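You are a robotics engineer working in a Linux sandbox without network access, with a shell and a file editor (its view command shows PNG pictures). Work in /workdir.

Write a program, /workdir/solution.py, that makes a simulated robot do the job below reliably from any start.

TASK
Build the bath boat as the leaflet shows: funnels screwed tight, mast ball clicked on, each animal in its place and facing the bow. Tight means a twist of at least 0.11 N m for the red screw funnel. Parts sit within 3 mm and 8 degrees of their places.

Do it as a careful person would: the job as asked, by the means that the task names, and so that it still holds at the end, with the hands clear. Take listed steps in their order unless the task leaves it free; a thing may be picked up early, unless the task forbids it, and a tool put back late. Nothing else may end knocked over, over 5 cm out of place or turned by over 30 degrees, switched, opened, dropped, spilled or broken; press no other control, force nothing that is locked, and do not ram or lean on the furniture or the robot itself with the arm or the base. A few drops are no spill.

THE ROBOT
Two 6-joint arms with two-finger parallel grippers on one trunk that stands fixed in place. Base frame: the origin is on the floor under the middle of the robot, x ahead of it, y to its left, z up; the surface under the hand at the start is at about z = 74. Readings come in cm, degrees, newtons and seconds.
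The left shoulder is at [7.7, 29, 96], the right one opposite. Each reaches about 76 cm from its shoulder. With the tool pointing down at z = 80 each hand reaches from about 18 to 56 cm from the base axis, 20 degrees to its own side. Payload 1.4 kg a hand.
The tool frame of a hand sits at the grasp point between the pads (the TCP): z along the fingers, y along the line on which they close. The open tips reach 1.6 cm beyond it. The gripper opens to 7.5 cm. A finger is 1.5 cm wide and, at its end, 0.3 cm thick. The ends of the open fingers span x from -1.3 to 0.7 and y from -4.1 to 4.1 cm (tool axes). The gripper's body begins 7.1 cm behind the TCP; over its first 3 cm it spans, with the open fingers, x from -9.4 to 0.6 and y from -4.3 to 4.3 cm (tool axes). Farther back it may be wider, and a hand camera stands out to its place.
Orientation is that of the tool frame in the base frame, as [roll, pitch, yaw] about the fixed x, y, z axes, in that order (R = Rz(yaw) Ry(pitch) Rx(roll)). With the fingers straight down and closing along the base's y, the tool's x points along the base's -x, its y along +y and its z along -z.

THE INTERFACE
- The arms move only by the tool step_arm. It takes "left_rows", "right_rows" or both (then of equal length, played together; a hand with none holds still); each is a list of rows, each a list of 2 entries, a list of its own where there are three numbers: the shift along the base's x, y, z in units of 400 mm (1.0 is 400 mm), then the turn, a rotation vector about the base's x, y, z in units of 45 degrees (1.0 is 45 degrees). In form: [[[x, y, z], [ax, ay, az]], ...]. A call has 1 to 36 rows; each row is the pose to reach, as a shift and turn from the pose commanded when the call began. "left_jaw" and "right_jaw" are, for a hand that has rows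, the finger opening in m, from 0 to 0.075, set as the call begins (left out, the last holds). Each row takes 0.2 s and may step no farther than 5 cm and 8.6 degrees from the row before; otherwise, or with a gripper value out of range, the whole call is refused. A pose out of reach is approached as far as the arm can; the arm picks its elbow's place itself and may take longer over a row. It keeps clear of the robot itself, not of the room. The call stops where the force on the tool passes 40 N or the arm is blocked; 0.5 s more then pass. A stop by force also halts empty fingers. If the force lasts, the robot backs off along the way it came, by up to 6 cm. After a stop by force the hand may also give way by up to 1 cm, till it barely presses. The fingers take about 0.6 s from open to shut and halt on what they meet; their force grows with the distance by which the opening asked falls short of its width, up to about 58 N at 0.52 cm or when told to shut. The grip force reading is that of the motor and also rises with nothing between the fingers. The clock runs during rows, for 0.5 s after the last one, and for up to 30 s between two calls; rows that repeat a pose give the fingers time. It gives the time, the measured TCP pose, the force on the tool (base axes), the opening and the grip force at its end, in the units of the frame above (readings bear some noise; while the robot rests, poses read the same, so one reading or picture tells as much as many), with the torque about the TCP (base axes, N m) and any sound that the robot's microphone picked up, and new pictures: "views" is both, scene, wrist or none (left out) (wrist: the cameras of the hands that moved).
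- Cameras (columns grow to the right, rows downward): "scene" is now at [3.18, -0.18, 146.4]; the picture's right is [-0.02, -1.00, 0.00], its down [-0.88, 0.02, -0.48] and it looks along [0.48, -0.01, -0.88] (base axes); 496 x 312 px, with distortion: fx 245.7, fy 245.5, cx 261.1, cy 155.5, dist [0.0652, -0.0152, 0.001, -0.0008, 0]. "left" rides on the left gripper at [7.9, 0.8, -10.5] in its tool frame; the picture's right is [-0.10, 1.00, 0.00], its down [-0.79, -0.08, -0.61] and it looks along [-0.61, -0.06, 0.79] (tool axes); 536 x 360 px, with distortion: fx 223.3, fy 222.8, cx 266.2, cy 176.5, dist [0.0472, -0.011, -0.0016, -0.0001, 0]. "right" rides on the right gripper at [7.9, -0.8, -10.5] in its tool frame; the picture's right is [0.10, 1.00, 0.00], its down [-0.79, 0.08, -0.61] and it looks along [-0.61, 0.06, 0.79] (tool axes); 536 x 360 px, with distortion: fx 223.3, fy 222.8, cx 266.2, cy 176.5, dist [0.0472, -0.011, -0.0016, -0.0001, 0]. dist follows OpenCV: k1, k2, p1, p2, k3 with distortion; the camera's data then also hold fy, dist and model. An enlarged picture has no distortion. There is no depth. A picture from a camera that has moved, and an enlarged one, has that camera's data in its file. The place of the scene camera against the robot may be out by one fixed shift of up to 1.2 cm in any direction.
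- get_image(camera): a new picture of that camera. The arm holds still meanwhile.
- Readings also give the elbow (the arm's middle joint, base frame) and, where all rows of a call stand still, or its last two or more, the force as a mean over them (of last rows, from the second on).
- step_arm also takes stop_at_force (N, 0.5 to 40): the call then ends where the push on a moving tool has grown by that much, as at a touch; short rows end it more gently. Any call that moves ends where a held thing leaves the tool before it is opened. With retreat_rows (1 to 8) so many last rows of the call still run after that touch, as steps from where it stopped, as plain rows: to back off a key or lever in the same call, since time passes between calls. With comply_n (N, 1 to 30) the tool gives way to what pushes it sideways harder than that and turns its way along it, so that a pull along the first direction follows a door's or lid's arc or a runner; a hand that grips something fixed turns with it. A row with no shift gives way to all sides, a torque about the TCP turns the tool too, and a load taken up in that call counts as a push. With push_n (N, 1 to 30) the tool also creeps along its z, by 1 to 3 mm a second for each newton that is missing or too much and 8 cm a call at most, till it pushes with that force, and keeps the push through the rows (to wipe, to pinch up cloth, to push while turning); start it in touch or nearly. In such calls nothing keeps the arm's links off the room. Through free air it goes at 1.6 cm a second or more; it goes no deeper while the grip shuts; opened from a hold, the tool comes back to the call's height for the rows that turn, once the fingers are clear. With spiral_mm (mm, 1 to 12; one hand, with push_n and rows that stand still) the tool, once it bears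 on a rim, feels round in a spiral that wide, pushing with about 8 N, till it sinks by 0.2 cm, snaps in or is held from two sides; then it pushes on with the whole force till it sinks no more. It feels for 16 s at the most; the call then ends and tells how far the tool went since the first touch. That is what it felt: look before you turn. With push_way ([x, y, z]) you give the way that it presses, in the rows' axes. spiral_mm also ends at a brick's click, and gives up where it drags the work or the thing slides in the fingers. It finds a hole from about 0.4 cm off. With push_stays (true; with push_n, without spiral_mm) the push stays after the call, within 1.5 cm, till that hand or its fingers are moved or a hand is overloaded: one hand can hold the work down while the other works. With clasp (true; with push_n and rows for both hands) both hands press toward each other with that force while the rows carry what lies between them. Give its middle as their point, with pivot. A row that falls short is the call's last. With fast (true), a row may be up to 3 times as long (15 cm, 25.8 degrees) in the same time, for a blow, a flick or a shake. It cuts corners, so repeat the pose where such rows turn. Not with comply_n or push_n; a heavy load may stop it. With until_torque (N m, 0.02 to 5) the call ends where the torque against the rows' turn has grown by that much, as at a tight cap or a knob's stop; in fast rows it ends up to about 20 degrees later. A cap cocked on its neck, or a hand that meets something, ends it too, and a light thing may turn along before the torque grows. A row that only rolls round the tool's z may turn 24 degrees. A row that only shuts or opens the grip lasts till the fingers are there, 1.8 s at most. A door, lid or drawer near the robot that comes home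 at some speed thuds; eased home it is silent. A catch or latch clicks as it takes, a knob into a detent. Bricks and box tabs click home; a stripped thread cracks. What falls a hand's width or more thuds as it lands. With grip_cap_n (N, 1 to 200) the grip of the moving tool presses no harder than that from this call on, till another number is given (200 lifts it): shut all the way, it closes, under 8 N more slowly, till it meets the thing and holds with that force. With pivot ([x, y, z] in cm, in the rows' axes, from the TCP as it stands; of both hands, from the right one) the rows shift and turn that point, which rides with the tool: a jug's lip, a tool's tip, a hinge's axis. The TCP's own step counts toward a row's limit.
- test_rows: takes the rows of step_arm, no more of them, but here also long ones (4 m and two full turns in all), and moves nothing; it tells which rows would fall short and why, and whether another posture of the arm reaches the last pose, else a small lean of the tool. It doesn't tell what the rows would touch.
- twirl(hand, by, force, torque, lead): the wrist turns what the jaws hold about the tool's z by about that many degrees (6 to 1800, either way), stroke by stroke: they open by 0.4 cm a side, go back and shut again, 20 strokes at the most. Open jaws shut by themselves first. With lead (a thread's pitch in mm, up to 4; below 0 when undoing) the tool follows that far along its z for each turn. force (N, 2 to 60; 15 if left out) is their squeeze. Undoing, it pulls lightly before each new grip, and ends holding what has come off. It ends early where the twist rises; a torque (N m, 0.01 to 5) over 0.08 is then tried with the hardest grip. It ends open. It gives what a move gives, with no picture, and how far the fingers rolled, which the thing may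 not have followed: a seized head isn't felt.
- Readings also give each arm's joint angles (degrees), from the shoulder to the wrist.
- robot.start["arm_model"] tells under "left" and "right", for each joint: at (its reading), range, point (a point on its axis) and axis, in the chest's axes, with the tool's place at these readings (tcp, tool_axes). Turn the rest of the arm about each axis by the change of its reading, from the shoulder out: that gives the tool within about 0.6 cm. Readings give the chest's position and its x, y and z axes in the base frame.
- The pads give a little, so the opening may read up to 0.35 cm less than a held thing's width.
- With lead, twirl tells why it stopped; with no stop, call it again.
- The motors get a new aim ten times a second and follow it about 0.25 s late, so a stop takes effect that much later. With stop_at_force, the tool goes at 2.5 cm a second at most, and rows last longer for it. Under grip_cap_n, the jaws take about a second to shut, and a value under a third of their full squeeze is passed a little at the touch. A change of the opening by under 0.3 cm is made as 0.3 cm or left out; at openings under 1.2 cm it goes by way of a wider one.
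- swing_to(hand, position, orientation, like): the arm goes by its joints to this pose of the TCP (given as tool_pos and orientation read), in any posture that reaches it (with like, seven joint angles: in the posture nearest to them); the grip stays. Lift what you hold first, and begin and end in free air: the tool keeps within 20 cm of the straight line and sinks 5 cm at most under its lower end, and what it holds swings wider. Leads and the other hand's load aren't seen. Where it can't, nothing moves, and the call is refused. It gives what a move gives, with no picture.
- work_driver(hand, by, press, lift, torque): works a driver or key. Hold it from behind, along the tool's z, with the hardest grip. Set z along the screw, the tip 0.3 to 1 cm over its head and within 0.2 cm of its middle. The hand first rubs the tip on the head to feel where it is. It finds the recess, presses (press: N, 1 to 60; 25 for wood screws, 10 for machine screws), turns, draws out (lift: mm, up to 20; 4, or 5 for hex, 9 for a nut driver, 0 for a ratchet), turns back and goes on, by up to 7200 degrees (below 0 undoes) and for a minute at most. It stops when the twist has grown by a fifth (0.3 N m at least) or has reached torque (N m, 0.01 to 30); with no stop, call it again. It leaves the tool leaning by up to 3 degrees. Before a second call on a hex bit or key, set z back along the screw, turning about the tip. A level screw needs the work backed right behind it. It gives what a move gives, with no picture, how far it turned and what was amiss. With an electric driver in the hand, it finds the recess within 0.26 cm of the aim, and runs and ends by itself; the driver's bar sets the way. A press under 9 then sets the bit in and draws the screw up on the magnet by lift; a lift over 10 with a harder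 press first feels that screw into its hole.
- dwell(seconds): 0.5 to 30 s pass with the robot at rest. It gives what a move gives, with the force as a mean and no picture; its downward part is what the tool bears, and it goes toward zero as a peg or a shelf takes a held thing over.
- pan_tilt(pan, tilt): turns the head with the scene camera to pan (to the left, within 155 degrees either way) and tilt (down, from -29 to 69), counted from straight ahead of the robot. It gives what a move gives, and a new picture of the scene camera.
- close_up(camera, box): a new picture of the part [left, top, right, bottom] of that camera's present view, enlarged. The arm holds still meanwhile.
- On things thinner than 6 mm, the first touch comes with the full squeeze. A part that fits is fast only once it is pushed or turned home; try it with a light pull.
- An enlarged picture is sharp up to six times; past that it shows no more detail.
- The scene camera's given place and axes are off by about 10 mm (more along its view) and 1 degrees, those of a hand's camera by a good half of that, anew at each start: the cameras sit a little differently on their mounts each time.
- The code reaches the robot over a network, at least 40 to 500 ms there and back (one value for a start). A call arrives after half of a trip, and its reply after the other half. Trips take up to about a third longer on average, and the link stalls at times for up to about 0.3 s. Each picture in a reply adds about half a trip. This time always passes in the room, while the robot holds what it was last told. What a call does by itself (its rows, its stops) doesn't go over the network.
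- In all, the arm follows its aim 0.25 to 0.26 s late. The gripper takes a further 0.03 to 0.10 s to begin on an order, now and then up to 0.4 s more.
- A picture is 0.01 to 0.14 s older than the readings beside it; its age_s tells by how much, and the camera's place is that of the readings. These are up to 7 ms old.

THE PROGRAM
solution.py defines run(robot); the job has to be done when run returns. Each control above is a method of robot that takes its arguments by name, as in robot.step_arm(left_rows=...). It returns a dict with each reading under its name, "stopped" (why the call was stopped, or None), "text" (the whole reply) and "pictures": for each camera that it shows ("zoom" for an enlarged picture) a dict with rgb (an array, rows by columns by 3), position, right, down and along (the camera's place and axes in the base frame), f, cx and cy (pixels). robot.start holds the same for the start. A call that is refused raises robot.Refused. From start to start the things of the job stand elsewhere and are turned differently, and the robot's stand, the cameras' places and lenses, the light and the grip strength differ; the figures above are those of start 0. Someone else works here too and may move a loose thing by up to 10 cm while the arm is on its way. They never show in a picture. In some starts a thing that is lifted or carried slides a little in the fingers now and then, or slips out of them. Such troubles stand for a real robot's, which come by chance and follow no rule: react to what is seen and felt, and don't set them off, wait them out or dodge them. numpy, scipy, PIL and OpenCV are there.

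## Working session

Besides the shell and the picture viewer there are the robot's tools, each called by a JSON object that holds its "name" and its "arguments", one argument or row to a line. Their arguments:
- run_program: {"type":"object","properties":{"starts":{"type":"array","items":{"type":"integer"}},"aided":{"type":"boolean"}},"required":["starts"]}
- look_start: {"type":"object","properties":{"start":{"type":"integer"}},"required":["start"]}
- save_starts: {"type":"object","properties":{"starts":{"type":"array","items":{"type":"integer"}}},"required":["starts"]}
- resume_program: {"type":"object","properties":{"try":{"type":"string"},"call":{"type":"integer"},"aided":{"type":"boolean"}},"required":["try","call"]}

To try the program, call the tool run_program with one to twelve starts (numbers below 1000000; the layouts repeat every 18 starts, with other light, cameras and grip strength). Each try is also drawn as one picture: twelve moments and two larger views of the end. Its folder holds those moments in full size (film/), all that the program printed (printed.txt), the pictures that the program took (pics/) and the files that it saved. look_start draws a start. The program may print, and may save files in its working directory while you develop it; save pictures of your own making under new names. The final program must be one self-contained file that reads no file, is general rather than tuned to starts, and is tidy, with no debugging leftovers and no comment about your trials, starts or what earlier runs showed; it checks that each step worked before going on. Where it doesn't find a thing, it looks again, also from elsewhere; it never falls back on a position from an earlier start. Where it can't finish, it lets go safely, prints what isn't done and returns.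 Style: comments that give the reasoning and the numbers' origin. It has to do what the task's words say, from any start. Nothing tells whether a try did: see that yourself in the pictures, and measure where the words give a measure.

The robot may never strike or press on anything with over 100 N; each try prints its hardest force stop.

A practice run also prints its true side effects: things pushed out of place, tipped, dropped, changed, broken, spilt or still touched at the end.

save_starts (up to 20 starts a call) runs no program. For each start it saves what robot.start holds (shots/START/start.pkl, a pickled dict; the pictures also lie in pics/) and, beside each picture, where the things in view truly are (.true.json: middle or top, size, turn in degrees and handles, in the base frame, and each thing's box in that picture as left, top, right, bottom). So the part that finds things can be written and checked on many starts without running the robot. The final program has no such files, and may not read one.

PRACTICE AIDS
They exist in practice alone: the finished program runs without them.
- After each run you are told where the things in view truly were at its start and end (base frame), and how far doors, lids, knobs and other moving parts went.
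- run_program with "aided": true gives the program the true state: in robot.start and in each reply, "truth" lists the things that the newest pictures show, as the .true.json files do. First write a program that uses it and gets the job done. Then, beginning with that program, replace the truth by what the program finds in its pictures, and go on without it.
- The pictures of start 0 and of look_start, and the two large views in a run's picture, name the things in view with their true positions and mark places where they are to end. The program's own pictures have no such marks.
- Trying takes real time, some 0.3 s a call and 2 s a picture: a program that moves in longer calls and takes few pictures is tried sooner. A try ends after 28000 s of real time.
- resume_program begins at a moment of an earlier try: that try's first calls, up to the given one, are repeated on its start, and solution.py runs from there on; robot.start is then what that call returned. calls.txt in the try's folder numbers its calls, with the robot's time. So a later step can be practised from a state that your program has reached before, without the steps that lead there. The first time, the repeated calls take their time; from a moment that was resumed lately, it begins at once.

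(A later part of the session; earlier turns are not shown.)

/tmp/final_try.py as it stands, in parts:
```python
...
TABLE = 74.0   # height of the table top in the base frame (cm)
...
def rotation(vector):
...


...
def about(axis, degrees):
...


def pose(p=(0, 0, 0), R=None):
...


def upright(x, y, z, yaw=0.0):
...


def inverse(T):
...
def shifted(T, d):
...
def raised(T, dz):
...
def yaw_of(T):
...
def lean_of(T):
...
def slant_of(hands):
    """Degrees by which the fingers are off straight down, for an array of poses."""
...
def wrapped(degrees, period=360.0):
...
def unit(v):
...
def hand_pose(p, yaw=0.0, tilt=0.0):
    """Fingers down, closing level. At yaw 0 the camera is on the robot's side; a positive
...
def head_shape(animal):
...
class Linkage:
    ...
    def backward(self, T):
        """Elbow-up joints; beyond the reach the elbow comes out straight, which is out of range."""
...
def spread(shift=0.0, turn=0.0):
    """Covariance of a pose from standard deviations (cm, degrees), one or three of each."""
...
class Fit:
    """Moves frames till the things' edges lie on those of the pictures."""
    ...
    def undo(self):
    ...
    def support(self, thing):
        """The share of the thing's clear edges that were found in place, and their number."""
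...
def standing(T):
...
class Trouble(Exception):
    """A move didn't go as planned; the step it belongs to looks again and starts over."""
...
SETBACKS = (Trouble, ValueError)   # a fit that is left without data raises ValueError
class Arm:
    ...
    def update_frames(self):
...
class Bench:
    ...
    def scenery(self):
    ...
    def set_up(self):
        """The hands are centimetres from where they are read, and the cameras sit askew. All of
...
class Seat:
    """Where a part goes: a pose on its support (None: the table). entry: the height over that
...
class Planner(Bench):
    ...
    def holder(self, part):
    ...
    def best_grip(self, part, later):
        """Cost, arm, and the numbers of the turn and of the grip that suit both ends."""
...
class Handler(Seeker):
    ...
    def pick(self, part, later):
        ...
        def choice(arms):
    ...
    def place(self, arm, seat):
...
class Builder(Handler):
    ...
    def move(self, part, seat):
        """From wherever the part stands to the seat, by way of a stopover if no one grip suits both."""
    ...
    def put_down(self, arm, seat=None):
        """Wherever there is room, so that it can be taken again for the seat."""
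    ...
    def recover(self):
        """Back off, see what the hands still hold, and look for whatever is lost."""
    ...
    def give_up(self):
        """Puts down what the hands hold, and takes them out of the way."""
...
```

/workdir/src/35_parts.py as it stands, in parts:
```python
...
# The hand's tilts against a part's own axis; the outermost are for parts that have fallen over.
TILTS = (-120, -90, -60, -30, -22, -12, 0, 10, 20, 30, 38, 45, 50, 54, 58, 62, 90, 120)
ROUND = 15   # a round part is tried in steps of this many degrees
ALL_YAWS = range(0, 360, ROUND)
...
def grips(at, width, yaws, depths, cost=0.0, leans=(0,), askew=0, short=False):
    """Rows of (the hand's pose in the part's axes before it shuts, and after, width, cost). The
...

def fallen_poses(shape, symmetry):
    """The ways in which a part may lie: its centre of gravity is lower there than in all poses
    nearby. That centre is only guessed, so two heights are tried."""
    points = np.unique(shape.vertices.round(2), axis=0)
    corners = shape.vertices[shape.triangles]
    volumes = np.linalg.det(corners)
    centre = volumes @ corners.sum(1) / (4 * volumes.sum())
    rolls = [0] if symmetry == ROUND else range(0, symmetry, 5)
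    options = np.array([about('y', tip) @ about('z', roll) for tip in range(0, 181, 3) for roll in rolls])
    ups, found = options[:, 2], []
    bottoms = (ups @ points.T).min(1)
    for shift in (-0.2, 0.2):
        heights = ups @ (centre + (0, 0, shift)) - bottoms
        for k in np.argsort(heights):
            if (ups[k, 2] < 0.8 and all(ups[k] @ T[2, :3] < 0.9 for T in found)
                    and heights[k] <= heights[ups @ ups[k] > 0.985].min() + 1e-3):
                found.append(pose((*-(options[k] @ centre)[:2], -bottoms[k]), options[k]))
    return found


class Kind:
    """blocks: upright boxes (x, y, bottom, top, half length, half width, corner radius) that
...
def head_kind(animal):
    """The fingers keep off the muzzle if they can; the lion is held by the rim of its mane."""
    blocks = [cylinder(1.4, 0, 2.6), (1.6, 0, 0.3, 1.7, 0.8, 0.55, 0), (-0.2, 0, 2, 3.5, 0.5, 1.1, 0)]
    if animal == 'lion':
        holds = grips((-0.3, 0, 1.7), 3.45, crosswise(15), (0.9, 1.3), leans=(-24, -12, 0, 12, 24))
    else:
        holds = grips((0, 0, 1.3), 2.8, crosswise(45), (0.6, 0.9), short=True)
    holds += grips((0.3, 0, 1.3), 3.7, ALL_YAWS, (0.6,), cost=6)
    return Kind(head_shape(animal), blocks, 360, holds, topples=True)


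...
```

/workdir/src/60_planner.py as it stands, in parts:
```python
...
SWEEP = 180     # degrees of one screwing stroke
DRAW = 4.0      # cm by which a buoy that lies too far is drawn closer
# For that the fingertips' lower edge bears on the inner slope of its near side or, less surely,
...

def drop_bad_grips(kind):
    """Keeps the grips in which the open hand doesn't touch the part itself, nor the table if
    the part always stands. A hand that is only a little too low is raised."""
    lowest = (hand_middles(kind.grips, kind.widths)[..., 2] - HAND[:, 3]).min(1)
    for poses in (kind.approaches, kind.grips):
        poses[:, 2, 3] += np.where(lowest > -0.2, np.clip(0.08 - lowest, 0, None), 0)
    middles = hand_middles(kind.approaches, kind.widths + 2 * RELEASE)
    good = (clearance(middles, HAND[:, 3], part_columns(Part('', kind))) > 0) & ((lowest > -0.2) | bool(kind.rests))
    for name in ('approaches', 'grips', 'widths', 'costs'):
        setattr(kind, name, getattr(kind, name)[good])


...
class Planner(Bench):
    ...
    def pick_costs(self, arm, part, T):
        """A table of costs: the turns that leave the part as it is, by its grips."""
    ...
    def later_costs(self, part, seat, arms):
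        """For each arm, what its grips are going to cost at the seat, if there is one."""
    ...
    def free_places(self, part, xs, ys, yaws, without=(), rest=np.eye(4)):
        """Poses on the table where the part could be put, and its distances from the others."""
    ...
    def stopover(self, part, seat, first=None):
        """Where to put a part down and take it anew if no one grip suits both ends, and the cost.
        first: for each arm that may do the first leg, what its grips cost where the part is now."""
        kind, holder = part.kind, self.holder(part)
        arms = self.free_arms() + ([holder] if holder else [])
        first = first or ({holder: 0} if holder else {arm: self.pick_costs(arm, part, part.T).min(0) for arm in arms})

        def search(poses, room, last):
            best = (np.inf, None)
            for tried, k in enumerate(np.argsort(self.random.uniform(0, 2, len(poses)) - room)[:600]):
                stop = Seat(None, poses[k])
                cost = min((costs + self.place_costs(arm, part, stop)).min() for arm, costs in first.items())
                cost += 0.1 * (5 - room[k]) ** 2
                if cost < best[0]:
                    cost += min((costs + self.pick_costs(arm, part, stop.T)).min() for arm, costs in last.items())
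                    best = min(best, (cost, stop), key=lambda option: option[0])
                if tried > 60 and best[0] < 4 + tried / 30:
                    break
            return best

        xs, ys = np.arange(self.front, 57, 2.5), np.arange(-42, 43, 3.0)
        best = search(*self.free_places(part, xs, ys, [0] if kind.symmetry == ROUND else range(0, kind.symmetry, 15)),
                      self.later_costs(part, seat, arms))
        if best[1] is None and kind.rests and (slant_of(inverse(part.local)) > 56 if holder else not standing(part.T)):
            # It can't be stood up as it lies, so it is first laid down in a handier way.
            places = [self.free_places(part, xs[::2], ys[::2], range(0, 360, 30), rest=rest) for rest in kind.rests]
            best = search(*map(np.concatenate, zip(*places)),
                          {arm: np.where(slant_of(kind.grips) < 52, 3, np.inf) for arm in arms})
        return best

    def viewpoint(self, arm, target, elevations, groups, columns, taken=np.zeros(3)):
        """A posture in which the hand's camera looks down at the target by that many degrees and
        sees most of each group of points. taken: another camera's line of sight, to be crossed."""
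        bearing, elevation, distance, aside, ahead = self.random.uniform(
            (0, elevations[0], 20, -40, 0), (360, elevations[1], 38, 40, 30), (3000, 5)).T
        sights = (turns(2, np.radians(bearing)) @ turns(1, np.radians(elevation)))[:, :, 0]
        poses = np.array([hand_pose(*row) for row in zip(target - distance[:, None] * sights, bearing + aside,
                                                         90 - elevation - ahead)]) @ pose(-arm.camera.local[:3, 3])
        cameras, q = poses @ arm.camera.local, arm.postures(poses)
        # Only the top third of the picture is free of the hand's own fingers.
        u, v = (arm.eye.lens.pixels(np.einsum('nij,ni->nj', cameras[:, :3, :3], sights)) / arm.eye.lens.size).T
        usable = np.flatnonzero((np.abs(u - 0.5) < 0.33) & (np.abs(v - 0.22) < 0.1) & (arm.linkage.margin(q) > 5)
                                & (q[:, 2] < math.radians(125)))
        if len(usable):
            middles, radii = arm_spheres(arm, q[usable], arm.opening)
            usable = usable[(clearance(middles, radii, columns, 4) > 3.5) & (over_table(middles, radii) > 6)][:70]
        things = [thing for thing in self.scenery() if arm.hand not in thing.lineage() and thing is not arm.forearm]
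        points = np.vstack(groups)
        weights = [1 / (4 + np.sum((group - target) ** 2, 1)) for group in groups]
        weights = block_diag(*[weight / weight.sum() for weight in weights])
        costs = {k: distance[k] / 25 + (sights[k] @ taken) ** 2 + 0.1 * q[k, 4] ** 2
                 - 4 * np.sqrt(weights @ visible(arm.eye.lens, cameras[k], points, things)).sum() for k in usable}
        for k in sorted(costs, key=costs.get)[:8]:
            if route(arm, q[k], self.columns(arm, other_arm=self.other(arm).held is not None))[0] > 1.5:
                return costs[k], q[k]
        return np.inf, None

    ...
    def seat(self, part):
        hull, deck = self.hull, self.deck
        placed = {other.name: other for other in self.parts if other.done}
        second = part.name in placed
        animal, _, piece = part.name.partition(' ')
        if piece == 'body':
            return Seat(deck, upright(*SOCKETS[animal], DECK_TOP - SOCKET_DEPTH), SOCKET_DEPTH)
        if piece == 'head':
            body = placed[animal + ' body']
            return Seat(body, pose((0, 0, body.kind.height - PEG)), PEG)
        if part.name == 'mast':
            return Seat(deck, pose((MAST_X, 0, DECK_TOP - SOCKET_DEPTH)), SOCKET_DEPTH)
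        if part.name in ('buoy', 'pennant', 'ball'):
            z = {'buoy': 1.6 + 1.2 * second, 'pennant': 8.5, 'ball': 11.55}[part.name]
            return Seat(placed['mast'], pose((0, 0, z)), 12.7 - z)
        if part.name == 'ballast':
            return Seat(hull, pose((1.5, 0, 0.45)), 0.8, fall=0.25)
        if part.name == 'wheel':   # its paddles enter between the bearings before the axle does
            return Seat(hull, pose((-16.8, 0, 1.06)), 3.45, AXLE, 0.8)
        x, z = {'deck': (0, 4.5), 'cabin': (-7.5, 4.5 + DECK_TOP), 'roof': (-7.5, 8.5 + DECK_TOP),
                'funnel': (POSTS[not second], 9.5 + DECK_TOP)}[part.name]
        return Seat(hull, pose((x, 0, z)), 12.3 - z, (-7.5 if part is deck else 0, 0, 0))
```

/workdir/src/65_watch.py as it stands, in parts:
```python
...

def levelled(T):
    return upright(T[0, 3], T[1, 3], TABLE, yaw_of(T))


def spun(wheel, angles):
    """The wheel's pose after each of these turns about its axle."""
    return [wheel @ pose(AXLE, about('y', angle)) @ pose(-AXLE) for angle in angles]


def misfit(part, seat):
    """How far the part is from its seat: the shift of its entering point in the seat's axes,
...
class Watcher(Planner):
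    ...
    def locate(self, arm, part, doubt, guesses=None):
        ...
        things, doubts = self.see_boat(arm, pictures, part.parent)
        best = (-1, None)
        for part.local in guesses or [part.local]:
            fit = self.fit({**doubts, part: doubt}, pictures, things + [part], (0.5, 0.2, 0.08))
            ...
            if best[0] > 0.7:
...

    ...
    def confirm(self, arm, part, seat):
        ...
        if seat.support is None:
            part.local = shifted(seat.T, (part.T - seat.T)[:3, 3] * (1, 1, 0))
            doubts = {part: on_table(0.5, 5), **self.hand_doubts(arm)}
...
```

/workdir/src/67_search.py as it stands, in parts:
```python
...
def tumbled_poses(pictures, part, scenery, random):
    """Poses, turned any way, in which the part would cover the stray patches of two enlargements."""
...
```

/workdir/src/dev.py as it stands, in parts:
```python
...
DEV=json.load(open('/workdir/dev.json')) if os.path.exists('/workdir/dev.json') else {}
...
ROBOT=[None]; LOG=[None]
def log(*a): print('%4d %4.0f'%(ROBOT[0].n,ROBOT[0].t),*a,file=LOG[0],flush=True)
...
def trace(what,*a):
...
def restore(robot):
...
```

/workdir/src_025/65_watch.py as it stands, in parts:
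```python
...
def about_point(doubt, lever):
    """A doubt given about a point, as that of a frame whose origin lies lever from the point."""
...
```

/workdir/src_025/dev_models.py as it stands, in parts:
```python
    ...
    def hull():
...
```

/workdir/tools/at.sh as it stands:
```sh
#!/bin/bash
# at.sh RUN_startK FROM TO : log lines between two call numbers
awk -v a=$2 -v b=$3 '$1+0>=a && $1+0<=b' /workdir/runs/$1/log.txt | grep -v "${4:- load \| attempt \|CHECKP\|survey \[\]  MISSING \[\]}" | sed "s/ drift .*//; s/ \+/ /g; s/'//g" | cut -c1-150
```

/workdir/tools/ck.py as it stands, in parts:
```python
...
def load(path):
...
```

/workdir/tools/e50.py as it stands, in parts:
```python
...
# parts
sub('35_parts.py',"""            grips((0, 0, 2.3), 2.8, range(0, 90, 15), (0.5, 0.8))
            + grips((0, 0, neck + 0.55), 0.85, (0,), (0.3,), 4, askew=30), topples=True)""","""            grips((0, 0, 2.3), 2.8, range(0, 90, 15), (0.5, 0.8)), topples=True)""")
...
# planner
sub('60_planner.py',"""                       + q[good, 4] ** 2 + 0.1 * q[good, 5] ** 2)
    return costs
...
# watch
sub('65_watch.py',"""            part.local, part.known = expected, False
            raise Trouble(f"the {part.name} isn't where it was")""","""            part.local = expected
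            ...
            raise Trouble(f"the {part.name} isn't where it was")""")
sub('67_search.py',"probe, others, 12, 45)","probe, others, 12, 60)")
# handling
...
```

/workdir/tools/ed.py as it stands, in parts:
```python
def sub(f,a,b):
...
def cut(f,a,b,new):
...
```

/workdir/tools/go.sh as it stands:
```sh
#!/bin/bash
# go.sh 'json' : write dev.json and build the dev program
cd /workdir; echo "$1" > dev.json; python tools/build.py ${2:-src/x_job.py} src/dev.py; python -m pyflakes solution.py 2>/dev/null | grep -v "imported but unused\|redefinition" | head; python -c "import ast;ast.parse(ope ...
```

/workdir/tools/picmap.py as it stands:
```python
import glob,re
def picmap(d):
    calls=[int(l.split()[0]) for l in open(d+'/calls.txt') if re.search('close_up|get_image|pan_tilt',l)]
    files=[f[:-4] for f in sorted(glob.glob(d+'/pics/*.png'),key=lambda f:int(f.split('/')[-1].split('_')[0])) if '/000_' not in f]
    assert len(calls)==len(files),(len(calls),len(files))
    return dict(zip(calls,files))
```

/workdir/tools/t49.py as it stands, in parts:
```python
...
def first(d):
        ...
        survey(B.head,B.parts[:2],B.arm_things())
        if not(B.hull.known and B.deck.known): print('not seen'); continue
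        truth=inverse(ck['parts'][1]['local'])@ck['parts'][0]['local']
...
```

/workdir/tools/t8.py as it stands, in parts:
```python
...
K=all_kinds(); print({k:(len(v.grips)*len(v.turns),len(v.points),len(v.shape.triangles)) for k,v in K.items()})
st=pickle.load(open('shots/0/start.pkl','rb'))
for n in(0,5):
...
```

View /workdir/pics/a.png

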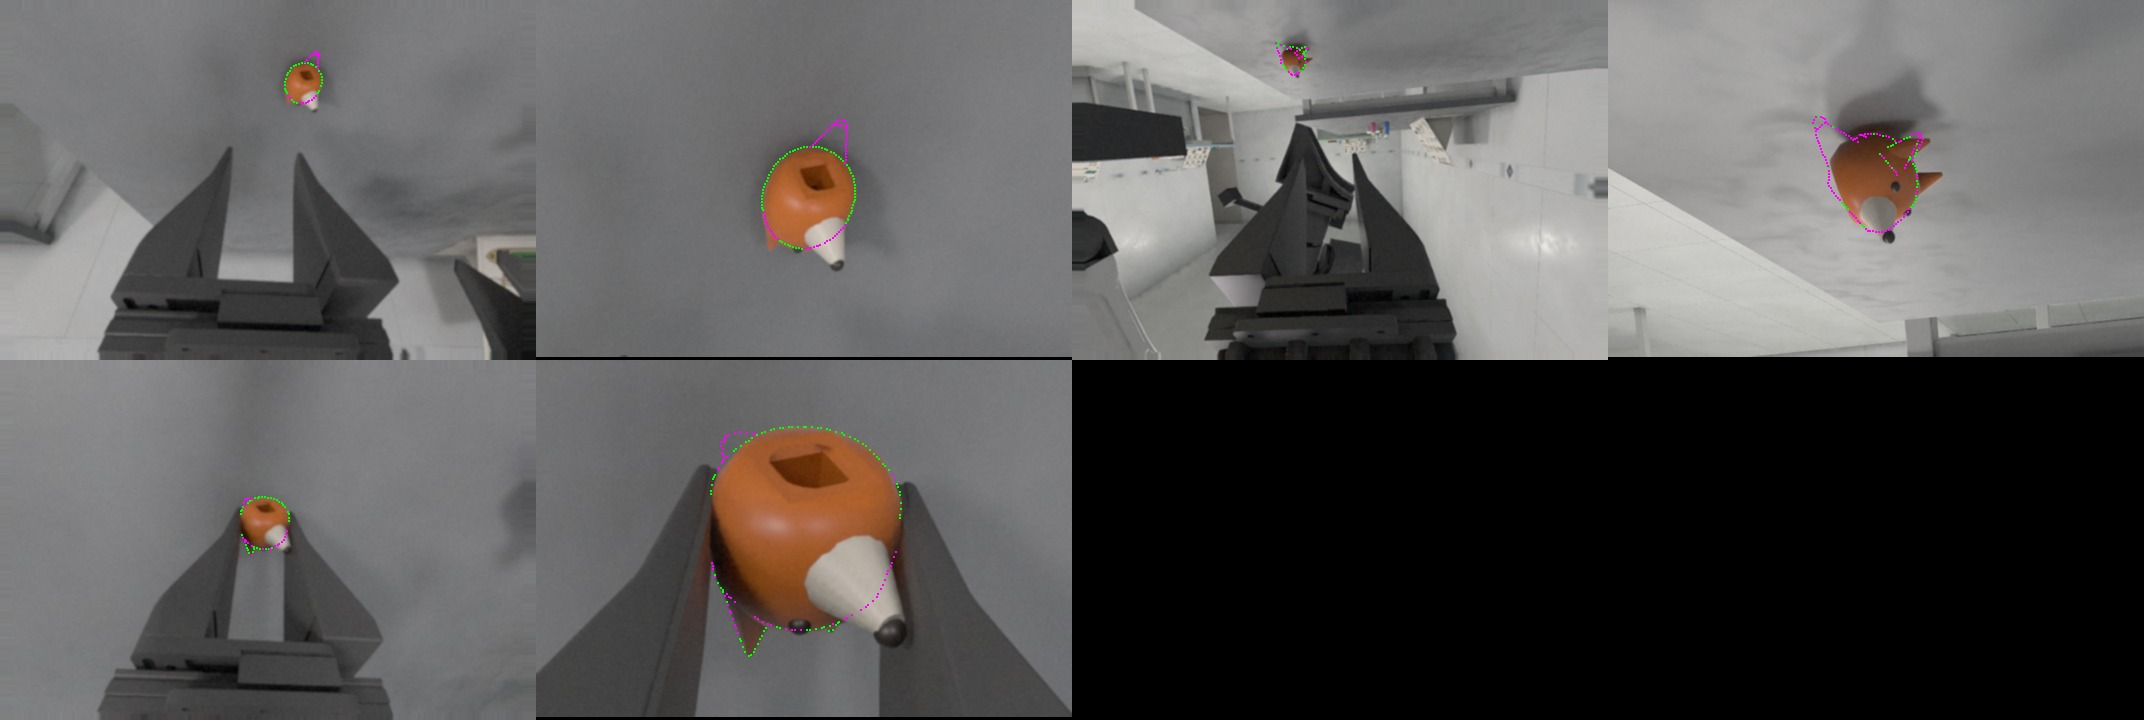

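```bash
cd /workdir && cat tools/ed.py && sed -n 1,125p src/10_geom.py && cat tools/t15.py | head -60
```

```text
def sub(f,a,b):
    f='/workdir/src/'+f; s=open(f).read(); assert s.count(a)>=1,(f,a); open(f,'w').write(s.replace(a,b))
def cut(f,a,b,new):
    f='/workdir/src/'+f; s=open(f).read(); i=s.index(a); k=s.index(b,i) if b else len(s); open(f,'w').write(s[:i]+new+s[k:])
"""Builds the bath boat as its leaflet shows.

The parts fit each other to a millimetre, while the hands are read centimetres wrong and move
in jerks. So nothing is done by the readings alone:

- Every part has a mesh, whose edges are fitted to the pictures to tell where it is.
- The deck and the hull first serve as landmarks to calibrate both arms and all three cameras.
- For each part a planner picks the arm and the grip that suit both its place on the table
  and its seat. If none does, the part is put down on the way and taken anew.
- One hand brings the part while the other's camera watches from the side. The part is measured
  against its seat before it goes in, when it has entered, and after it has been let go.
- Whatever doesn't turn out as expected raises Trouble. The hands then back off, what is lost
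  is looked for, and the step is taken again.

Lengths are in cm, in the robot's base frame.
"""

import collections
import contextlib
import copy
import functools
import itertools
import math

import cv2
import numpy as np
from scipy.linalg import block_diag

cv2.setNumThreads(1)

TABLE = 74.0   # height of the table top in the base frame (cm)


# --------------------------------------------------------------------------
# Poses: 4 x 4 matrices in cm. Angles given as numbers are degrees.
# --------------------------------------------------------------------------

def rotation(vector):
    return cv2.Rodrigues(np.asarray(vector, float))[0]


def rotation_vector(R):
    v = 0.5 * np.array([R[2, 1] - R[1, 2], R[0, 2] - R[2, 0], R[1, 0] - R[0, 1]])
    sine, cosine = math.sqrt(v @ v), 0.5 * (R[0, 0] + R[1, 1] + R[2, 2] - 1)
    if cosine < -0.99:
        return cv2.Rodrigues(np.ascontiguousarray(R))[0].ravel()
    return v * (math.atan2(sine, cosine) / sine if sine > 1e-9 else 1.0)


def about(axis, degrees):
    return rotation(np.eye(3)['xyz'.index(axis)] * math.radians(degrees))


def pose(p=(0, 0, 0), R=None):
    T = np.eye(4)
    T[:3, 3] = p
    if R is not None:
        T[:3, :3] = R
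    return T


def upright(x, y, z, yaw=0.0):
    return pose((x, y, z), about('z', yaw))


def inverse(T):
    return pose(-T[:3, :3].T @ T[:3, 3], T[:3, :3].T)


def apply(T, points):
    return np.asarray(points, float) @ T[:3, :3].T + T[:3, 3]


def shifted(T, d):
    return pose(T[:3, 3] + d, T[:3, :3])


def raised(T, dz):
    return shifted(T, (0, 0, dz))


def difference(A, B):
    """Shift (cm) and turn (rad) that take pose B to pose A, in their common axes."""
    return np.concatenate([A[:3, 3] - B[:3, 3], rotation_vector(A[:3, :3] @ B[:3, :3].T)])


def nudged(T, d):
    return pose(T[:3, 3] + d[:3], rotation(d[3:]) @ T[:3, :3])


def between(A, B, share):
    return nudged(A, difference(B, A) * share)


def yaw_of(T):
    return math.degrees(math.atan2(T[1, 0], T[0, 0]))


def lean_of(T):
    return math.degrees(math.acos(min(1.0, max(-1.0, T[2, 2]))))


def slant_of(hands):
    """Degrees by which the fingers are off straight down, for an array of poses."""
    return np.degrees(np.arccos(np.clip(-hands[..., 2, 2], -1, 1)))


def wrapped(degrees, period=360.0):
    return (degrees + period / 2) % period - period / 2


def length(v):
    return float(np.linalg.norm(v))


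def unit(v):
    return v / np.maximum(np.linalg.norm(v, axis=-1, keepdims=True), 1e-12)


def hand_pose(p, yaw=0.0, tilt=0.0):
    """Fingers down, closing level. At yaw 0 the camera is on the robot's side; a positive
    tilt swings the fingertips away from the camera, which adds reach."""
    return pose(p, about('z', yaw) @ about('y', -tilt) @ np.diag([-1.0, 1.0, -1.0]))


from lib import *
import lib
lib.trace=lambda *a:0
class R: pass
class Planned(Exception): pass
for n in map(int,sys.argv[1:] or range(18)):
    R.start=pickle.load(open(f'shots/{n}/start.pkl','rb')); B=Builder(R); t0=time.time()
    for k,T in map(true_pose,truth(n)):
        p=next((p for p in B.parts if p.name==k and not p.known),None)
        if p: p.local=T; p.known=True
    for a in B.arms: a.q=a.target=a.linkage.backward(hand_pose((22,46*a.sign,98),45*a.sign,15)); a.update_frames()
    B.first_seen=[B.deck.T]; B.front=min(p.points()[:,0].min() for p in B.parts if p.known); site=B.site=B.building_sites()[0]; out=['site %s %.0f'%(site[:2,3].round(),yaw_of(site))]
    def tr(p,seat,arms):
        c,arm,*_=B.best_grip(p,B.later_costs(p,seat,arms))
        if c>8:
            c2,stop=B.stopover(p,seat); out.append('%s %.0f/%.0f'%(p.name,c,c2))
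    hull,deck,right=B.hull,B.deck,B.arms[1]
    first, start = {right: B.pick_costs(right, deck, deck.T).min(0)}, hull.local
    hull.local = site; c0,stop=B.stopover(deck, B.seat(deck), first)
    later = B.later_costs(deck, stop or B.seat(deck), [right]); hull.local = start
    c,arm,t,k=B.best_grip(B.deck,later); arm.held=B.deck; B.deck.parent=arm.hand; B.deck.local=inverse(B.deck.kind.grips[k]); arm.opening=.4
    B.deck.known=False; tr(B.hull,Seat(None,site),B.arms[:1]); B.hull.local=site; B.hull.done=True; B.deck.known=True
    c,stop=B.stopover(B.deck,B.seat(B.deck)); out.append('deck aside %.1f %.1f %s %.0f'%(c0,c,stop.T[:2,3].round(),yaw_of(stop.T)) if stop else 'NO DECK PLACE'); arm.held=None; B.deck.parent=None; B.deck.local=stop.T
    def grasp(part,later): raise Planned(B.best_grip(part,later))
    B.grasp=grasp; tows=[]
    for k in ORDER[1:]:
        p=next(p for p in B.parts if p.name==k and not p.done); seat=B.seat(p)
        if k in('wheel','cabin','roof','mast','ball','fox head'):
            for _ in range(50):
                d=B.random.uniform(-7,7,2); T=shifted(site,(*d,0))@upright(0,0,0,B.random.uniform(-45,45))
                if B.standing_room(hull,T[None])[0][0]>.5 and awkwardness(T)>awkwardness(site)+.7: break
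            hull.local=T
            pl=B.tow_plan(); tows.append("%s%.0f"%(pl[1].name[0],B.best_grip(*pl[1:])[0]) if pl else "-")
            hull.local=site
        if p.known: tr(p,seat,B.arms)
        p.local=seat.local; p.parent=seat.support; p.known=p.done=True
    pennant=[p for p in B.parts if p.name=='pennant'][0]; hands=pennant.T@np.array([row[0] for row in grips((-2.9, 0, 2.3), 0, (0, 180), (0.6,))])
    print(n,'; '.join(out),'tows',*tows,'trim',['%.1f'%posture_costs(a,hands,4.,B.obstacles(a,pennant),0).min() for a in B.arms],'%.0fs'%(time.time()-t0),flush=True)
```

```bash
cd /workdir/tools && python - <<'E'
from ed import *
sub('35_parts.py',"TILTS = (-120, -90, -60, -30, -22, -12, 0, 10, 20, 30, 38, 45, 50, 54, 58, 62, 90, 120)","TILTS = (-120, -90, -60, -48, -30, -22, -12, 0, 10, 20, 30, 38, 45, 50, 54, 58, 62, 70, 90, 120)")
sub('35_parts.py','''def fallen_poses(shape, symmetry):''','''def lying(shape, R):
    """The pose in which the shape, so turned, lies on the ground round the origin."""
    points = shape.vertices @ R.T
    return pose(-np.append(points.mean(0)[:2], points[:, 2].min()), R)


def fallen_poses(shape, symmetry):''')
sub('35_parts.py','''found.append(pose((*-(options[k] @ centre)[:2], -bottoms[k]), options[k]))''','''found.append(lying(shape, options[k]))''')
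sub('35_parts.py','''    return Kind(head_shape(animal), blocks, 360, holds, topples=True)
''','''    kind = Kind(head_shape(animal), blocks, 360, holds, topples=True)
    # Its round outline is no guide to how it lies: it has eight sides that taper upward by 14 degrees.
    kind.rests = [rest for rest in kind.rests if lean_of(rest) > 90] + [
        lying(kind.shape, about('y', 104) @ about('z', roll)) for roll in np.arange(67.5, 300, 45)]
    return kind
''')
cut('60_planner.py',"        xs, ys = np.arange(self.front, 57, 2.5)","    def viewpoint(",'''        xs, ys = np.arange(self.front, 57, 2.5), np.arange(-42, 43, 3.0)
        last = self.later_costs(part, seat, arms)
        best = search(*self.free_places(part, xs, ys, [0] if kind.symmetry == ROUND else range(0, kind.symmetry, 15)),
                      last)
        up = -inverse(part.local)[:3, 2] if holder else part.T[2, :3]   # where a hand comes from, in the part's axes
        if kind.rests and up[2] < 0.7 and best[0] > 8:
            # A hand can hardly tilt far enough to stand it up. Let go short of that, it rocks on to its base.
            short = lying(kind.shape, rotation(math.radians(ROCKING) * unit(np.cross(up, (0, 0, 1)))))
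            best = min(best, search(*self.free_places(part, xs[::2], ys[::2], ALL_YAWS, rest=short), last),
                       key=lambda option: option[0])
            if best[1] is None:   # it is first laid down in a handier way
                places = [self.free_places(part, xs[::2], ys[::2], range(0, 360, 30), rest=rest)
                          for rest in kind.rests if lean_of(rest) < 105]
                best = search(*map(np.concatenate, zip(*places)),
                              {arm: np.where(slant_of(kind.grips) < 55 + ROCKING, 3, np.inf) for arm in arms})
        return best

''')
sub('60_planner.py',"cost += min((costs + self.pick_costs(arm, part, stop.T)).min() for arm, costs in last.items())","T = settled(stop.T)\n                    cost += min((costs + self.pick_costs(arm, part, T)).min() for arm, costs in last.items())")
sub('60_planner.py',"DRAW = 4.0 ","ROCKING = 15    # degrees of lean from which any part rights itself; the mast tips over at 24\nDRAW = 4.0 ")
sub('65_watch.py','''def levelled(T):
    return upright(T[0, 3], T[1, 3], TABLE, yaw_of(T))


''','')
sub('60_planner.py','''def drop_bad_grips(kind):''','''def levelled(T):
    return upright(T[0, 3], T[1, 3], TABLE, yaw_of(T))


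def settled(T):
    """How a part comes to rest that is let go on the table in this pose."""
    return levelled(T) if standing(T) else T


def drop_bad_grips(kind):''')
sub('65_watch.py',"part.local = shifted(seat.T, (part.T - seat.T)[:3, 3] * (1, 1, 0))","part.local = shifted(settled(seat.T), (part.T - seat.T)[:3, 3] * (1, 1, 0))")
cut('67_search.py',"        best = (-1, None)\n        for part.local in [part.local] + tumbled","        if part.name == 'wheel'",'''
        def fitted(guess):
            part.local = guess
            free = about_point(spread(0.6, 15), -part.T[:3, :3] @ part.kind.middle)
            fit = Fit({part: free, **doubts}, [(pictures, [part] + things, self.scenery())],
                      (1, 0.6, 0.3, 0.12, 0.06), 160)
            result = fit.support(part)[0], part.local
            trace('inspect2', part, result[0], part.T, part.T[2, :3], fit)
            fit.undo()
            return result

        guesses = [part.local] + tumbled_poses(pictures[1::2], part, self.scenery(), self.random)
        results = [fitted(guess) for guess in guesses]
        if part.name.endswith('head'):   # most of its outline is the same however it is rolled
            T = max(results, key=lambda result: result[0])[1]
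            results += [fitted(T @ upright(0, 0, 0, roll)) for roll in range(45, 360, 45)]
        support, part.local = max(results, key=lambda result: result[0])
''')
E
sed -n 95,130p ../src/67_search.py
cat > t66.py <<'E'
# feasibility of standing up toppled parts
from lib import *
import lib
lib.trace=lambda *a:0
class R: pass
R.start=pickle.load(open(f'shots/0/start.pkl','rb')); B=Builder(R)
for a in B.arms: a.q=a.target=a.linkage.backward(hand_pose((22,46*a.sign,98),45*a.sign,15)); a.update_frames()
B.front=28; B.hull.local=upright(34,-3,74,-90); B.hull.known=B.hull.done=True
rnd=np.random.default_rng(1)
for name in sys.argv[1:]:
    p=next(p for p in B.parts if p.name==name.replace('_',' ')); p.known=True
    for rest in p.kind.rests:
        out=[]; t0=time.time()
        for _ in range(6):
            p.local=upright(rnd.uniform(43,55),rnd.uniform(-35,25),74,rnd.uniform(0,360))@rest
            c,stop=B.stopover(p,None); out.append('%.0f%s'%(c,'' if stop is None else '/l%.0f'%lean_of(stop.T)))
        print(name,rest[2,:3].round(2),round(lean_of(rest)),*out,'%.0fs'%(time.time()-t0),flush=True)
    p.known=False
E
cd /workdir && (python tools/t66.py fox_head > /tmp/a.txt & python tools/t66.py lion_head > /tmp/b.txt; wait; cat /tmp/a.txt /tmp/b.txt)
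```

```text
        arm, last, kind = self.look_from_above(place, self.free_arms()), part.local, part.kind
        if arm is None:
            return False
        on_boat = place[2] > TABLE + 0.2
        starts = [pose(place) @ rest for rest in [np.eye(4)] + kind.rests]
        if part.home is not None:   # it may have dropped into its seat, or on to that seat's rim
            seat = self.seat(part)
            starts += [raised(seat.T, height) for height in (0, seat.entry)] * (length((seat.T[:3, 3] - place)[:2]) < 4)
        picture, scenery = arm.eye.zoom([place], kind.radius + 4), self.scenery()
        merit = recognise(picture, part, scenery, 3, 180, {arm.hand: self.hand_doubt(arm, 1.5)}, starts)
        trace('inspect', part, place, merit, part.T)
        if on_boat or merit < 0.6:
            targets = [picture.on_plane(pixel, place[2] + 1.5) for pixel in Backdrop(picture, scenery, 8).strays(part)]
            if merit > 0.2:
                targets.append(apply(part.T, kind.middle))
            merit = self.see_leaning(arm, part, targets[0], on_boat) if targets else 0
        part.known = merit > 0.5
        if not part.known:
            part.local = last
        return part.known

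    def see_leaning(self, arm, part, target, on_boat):
        """A part that has dropped may lean on something any way, which takes two views to tell.
        Gives the share of its edges that were found."""
        self.post_observer(arm, part, target, [arm.q])
        pictures = self.look(arm, target + (part.kind.radius + 2.5) * np.vstack([np.eye(3), -np.eye(3)]))
        things, doubts = self.see_boat(arm, pictures, self.hull) if on_boat else ([], self.hand_doubts(arm))

        def fitted(guess):
            part.local = guess
            free = about_point(spread(0.6, 15), -part.T[:3, :3] @ part.kind.middle)
            fit = Fit({part: free, **doubts}, [(pictures, [part] + things, self.scenery())],
                      (1, 0.6, 0.3, 0.12, 0.06), 160)
            result = fit.support(part)[0], part.local
            trace('inspect2', part, result[0], part.T, part.T[2, :3], fit)
            fit.undo()
fox_head [ 0.78  0.   -0.63] 129 5/l104 5/l104 6/l104 5/l104 5/l104 5/l104 69s
fox_head [-0.67  0.06 -0.74] 138 inf 16/l104 18/l104 16/l104 13/l104 16/l104 79s
fox_head [-0.54 -0.76 -0.36] 111 11/l104 10/l15 17/l15 4/l15 11/l104 16/l15 55s
fox_head [-0.54  0.76 -0.36] 111 11/l104 3/l15 4/l15 4/l15 4/l15 3/l15 44s
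fox_head [-0.37  0.9  -0.24] 104 9/l15 9/l15 9/l15 9/l15 8/l15 16/l104 48s
fox_head [ 0.37  0.9  -0.24] 104 12/l15 15/l104 15/l104 16/l104 10/l15 9/l15 56s
fox_head [ 0.9   0.37 -0.24] 104 7/l15 3/l15 3/l15 5/l104 3/l15 5/l104 37s
fox_head [ 0.9  -0.37 -0.24] 104 5/l104 3/l15 9/l15 5/l104 5/l104 5/l104 54s
fox_head [ 0.37 -0.9  -0.24] 104 9/l15 13/l15 9/l15 9/l15 9/l15 16/l104 40s
fox_head [-0.37 -0.9  -0.24] 104 16/l104 15/l104 9/l15 14/l104 15/l104 8/l15 63s
lion_head [ 0.98 -0.09 -0.16] 99 7/l15 5/l15 9/l15 9/l99 3/l15 6/l15 43s
lion_head [-0.77 -0.13 -0.63] 129 inf inf inf inf inf inf 113s
lion_head [-0.37  0.9  -0.24] 104 18/l104 11/l15 9/l15 9/l15 17/l104 9/l15 66s
lion_head [ 0.37  0.9  -0.24] 104 9/l15 8/l15 9/l15 9/l15 9/l15 8/l15 30s
lion_head [ 0.9   0.37 -0.24] 104 4/l15 13/l15 4/l15 4/l15 11/l15 7/l104 47s
lion_head [ 0.9  -0.37 -0.24] 104 4/l15 7/l104 10/l104 4/l15 4/l15 5/l15 56s
lion_head [ 0.37 -0.9  -0.24] 104 10/l15 9/l15 9/l15 12/l104 9/l15 17/l104 52s
lion_head [-0.37 -0.9  -0.24] 104 17/l104 9/l15 11/l15 17/l104 17/l104 17/l104 82s
```

```bash
cd /workdir && for d in runs/03[1-9]_* runs/040_*; do grep -H " grip .* head .*width 3.70" $d/log.txt 2>/dev/null; done | sed 's/runs\///; s/ \+/ /g; s/.log.txt//' | cut -c1-150; tools/at.sh 040_start102 1268 1283 NOTHING; python tools/v.py runs/040_start102 $(cd tools; python -c "
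from picmap import picmap
m=picmap('/workdir/runs/040_start102')
print(*[m[k].split('/')[-1] for k in range(1272,1283) if k in m])")
```

```text
031_start41:1362 2226 grip lion head right 10.52 tilt 54.00 miss [-0.02 -0.01 -0.02] width 3.70 3.08 [21. 83. 20. 26. -2. 1.]
031_start45:1480 2479 grip fox head right 9.01 tilt 12.00 miss [ 0.01 -0.03 -0.31] width 3.70 3.65 [ -9. 71. 32. 80. 12. -96.]
031_start47:1216 2215 grip lion head right 8.32 tilt 45.00 miss [-0.24 -0.09 -0.03] width 3.70 3.00 [ 2. 69. 43. 21. -4. -7.]
031_start48:1292 2183 grip fox head right 9.81 tilt 22.00 miss [-0.14 0.09 0.25] width 3.70 2.67 [ 21. 69. 39. 64. 22. -110.]
032_start53:1256 2049 grip fox head right 11.18 tilt 54.00 miss [-0.2 0. 0.08] width 3.70 2.48 [ 6. 84. 16. 25. 2. 4.]
032_start59:1308 2161 grip lion head right 10.54 tilt 54.00 miss [ 0.02 -0.04 -0.02] width 3.70 3.11 [21. 84. 18. 26. -2. 1.]
035_start63:1432 2469 grip fox head right 8.62 tilt 12.00 miss [-0.08 0.15 0.16] width 3.70 3.64 [ -9. 72. 31. 81. 12. -96.]
035_start65:1144 1936 grip lion head right 8.32 tilt 45.00 miss [-0.05 -0.05 0.1 ] width 3.70 3.04 [ 5. 69. 41. 22. 9. 6.]
035_start66:1341 2282 grip fox head right 10.05 tilt 12.00 miss [ 0.06 -0.2 -0.16] width 3.70 2.67 [ 19. 72. 29. 74. 12. -113.]
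037_start71:1268 1980 grip fox head right 11.29 tilt 54.00 miss [ 0.07 -0.08 0.03] width 3.70 3.28 [ 6. 84. 19. 23. 2. 4.]
037_start77:1205 2249 grip lion head right 12.03 tilt 54.00 miss [-0.16 0.02 -0.13] width 3.70 3.04 [21. 83. 18. 27. -2. 2.]
038_start83:1240 2032 grip lion head right 8.33 tilt 45.00 miss [-0.04 0.04 -0.15] width 3.70 3.01 [ 3. 68. 44. 21. -4. -7.]
038_start84:1300 2265 grip fox head right 9.36 tilt 22.00 miss [ 0.02 -0.12 -0.03] width 3.70 2.70 [ 21. 69. 39. 64. 22. -110.]
038_start89:1228 1988 grip fox head right 11.43 tilt 54.00 miss [ 0.27 -0.01 -0. ] width 3.70 3.44 [ 6. 83. 20. 23. 2. 4.]
040_start101:1250 2198 grip lion head right 8.32 tilt 45.00 miss [ 0.01 -0.03 -0.09] width 3.70 3.04 [ 5. 69. 42. 22. 9. 6.]
040_start102:1276 2052 grip fox head right 9.94 tilt 22.00 miss [-0.05 -0.04 0.12] width 3.70 3.43 [ 21. 69. 40. 64. 22. -110.]
040_start104:1296 2380 grip lion head right 10.39 tilt 20.00 miss [-0.02 0.04 0.01] width 3.70 2.91 [-11. 42. 85. 32. 8. 27.]
040_start95:1302 2474 grip lion head right 10.66 tilt 54.00 miss [0.18 0.01 0.06] width 3.70 3.08 [21. 83. 20. 25. -2. 1.]
040_start99:1398 2278 grip fox head right 8.47 tilt 12.00 miss [ 0.03 -0.09 -0.02] width 3.70 3.67 [ -9. 71. 31. 80. 12. -96.]
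1268 2033 CHECKPOINT 19 call 1268
1268 2033 ===== 19 fox head
1272 2044 refind fox head 0.89 [0.15 0.08 0. ] [-0. -0. -0.1] 0.00
1275 2051 come down fox head [-0.03 -0.02 0.13]
1276 2052 grip fox head right 9.94 tilt 22.00 miss [-0.05 -0.04 0.12] width 3.70 3.43 [ 21. 69. 40. 64. 22. -110.]
1279 2054 load fox head 0.66 [-0.03 0.11 -0.01] [ 0.2 0.5 -1.3]
1283 2067 STOPPED stopped in row 7 (right hand): the held thing left the tool; the commanded pose is now the measured one
1283 2067 TROUBLE the right arm stopped short (stopped in row 7 (right hand): the held thing left the tool; the commanded pose is now the measured one
```

View /workdir/pics/a.png

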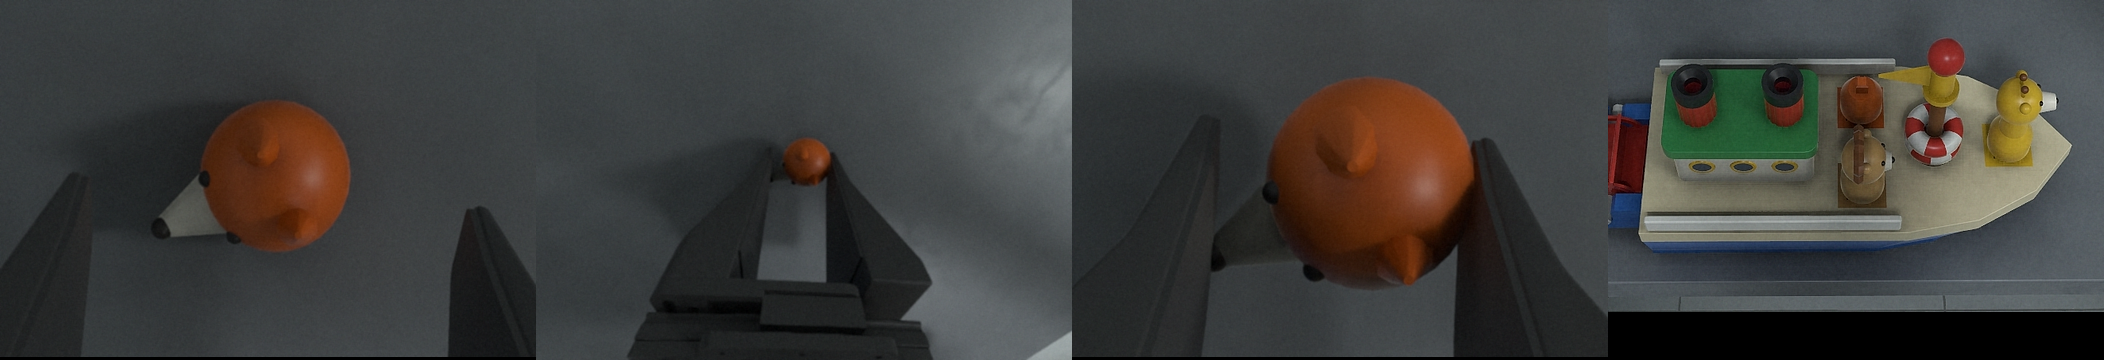

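```bash
cd /workdir/tools && python - <<'E'
from ed import *
sub('35_parts.py','''    holds += grips((0.3, 0, 1.3), 3.7, ALL_YAWS, (0.6,), cost=6)
''','''    for yaw in ALL_YAWS:   # between nape and nose it is safe only if the nose is well on a pad
        holds += grips((0.3, 0, 1.3), 3.7, [yaw], (0.6,), cost=6 if abs(wrapped(yaw - 90, 180)) <= 15 else 11)
''')
E
cat > ../src/x_top.py <<'E'
CUR=[None]
def topple(B,part,rnd):
    kind=part.kind
    for _ in range(30):
        rest=lying(kind.shape,about('y',rnd.choice([60,70,80]))@about('z',rnd.uniform(0,360)))
        poses,room=B.free_places(part,np.arange(40,53,4.),np.arange(-36,37,4.),[rnd.uniform(0,360)],rest=rest)
        for T in poses[np.argsort(-room+rnd.uniform(0,1,len(room)))[:4]]:
            seat=Seat(None,raised(T,0.9)); later=B.later_costs(part,seat,B.arms)
            if B.best_grip(part,later)[0]<9:
                arm=B.pick(part,later); B.place(arm,seat); part.known=False; return
def run(robot):
    B,step=restore(robot); CUR[0]=B
    n=int(os.getcwd().split('start')[-1].split('_')[0]); rnd=np.random.default_rng(n+DEV.get('seed',0))
    B.set_up(); out=[]
    lists=DEV['names']
    for name in lists[n%len(lists)]:
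        part=min((p for p in B.parts if p.name==name and p.known),key=lambda p:p.T[0,3],default=None)
        if part is None: continue
        log('=====',0,'topple',name); n0=ROBOT[0].n
        try: topple(B,part,rnd)
        except SETBACKS as e: log('toppled',e)
        shaken=True; result='FAIL'; first=None
        for k in range(9):
            try:
                if shaken: B.recover()
                shaken=False
                if not part.known: raise Trouble('not seen')
                log('LIES',name,part.T[2,:3],round(lean_of(part.T)),part.T[:3,3]); first=first or round(lean_of(part.T))
                if standing(part.T) and B.holder(part) is None:
                    arm=B.pick(part,dict.fromkeys(B.arms,0)); ok=lean_of(part.T)<25
                    if not ok: log('not standing after all')
                    B.put_down(arm)
                    if ok: result='OK'; break
                    continue
                poses,room=B.free_places(part,np.arange(36,50,2.),np.arange(-36,37,3.),[rnd.uniform(0,360)])
                B.move(part,Seat(None,poses[np.argmax(room+rnd.uniform(0,.5,len(room)))])); result='OK'; break
            except SETBACKS as e:
                log('TROUBLE',e); shaken=True
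        out.append('%s l%s %s %d troubles %d calls'%(name,first,result,k,ROBOT[0].n-n0)); log('RESULT',out[-1])
    B.give_up(); print('; '.join(out))
E
cd .. && tools/go.sh '{"names":[["fox head","lion head","giraffe body"],["giraffe head","fox head","funnel"],["lion head","giraffe head","pennant"],["fox head","lion head","mast"],["giraffe head","fox head","lion body"],["lion head","giraffe head","ballast"]]}' src/x_top.py
```

```text
(no output)
```

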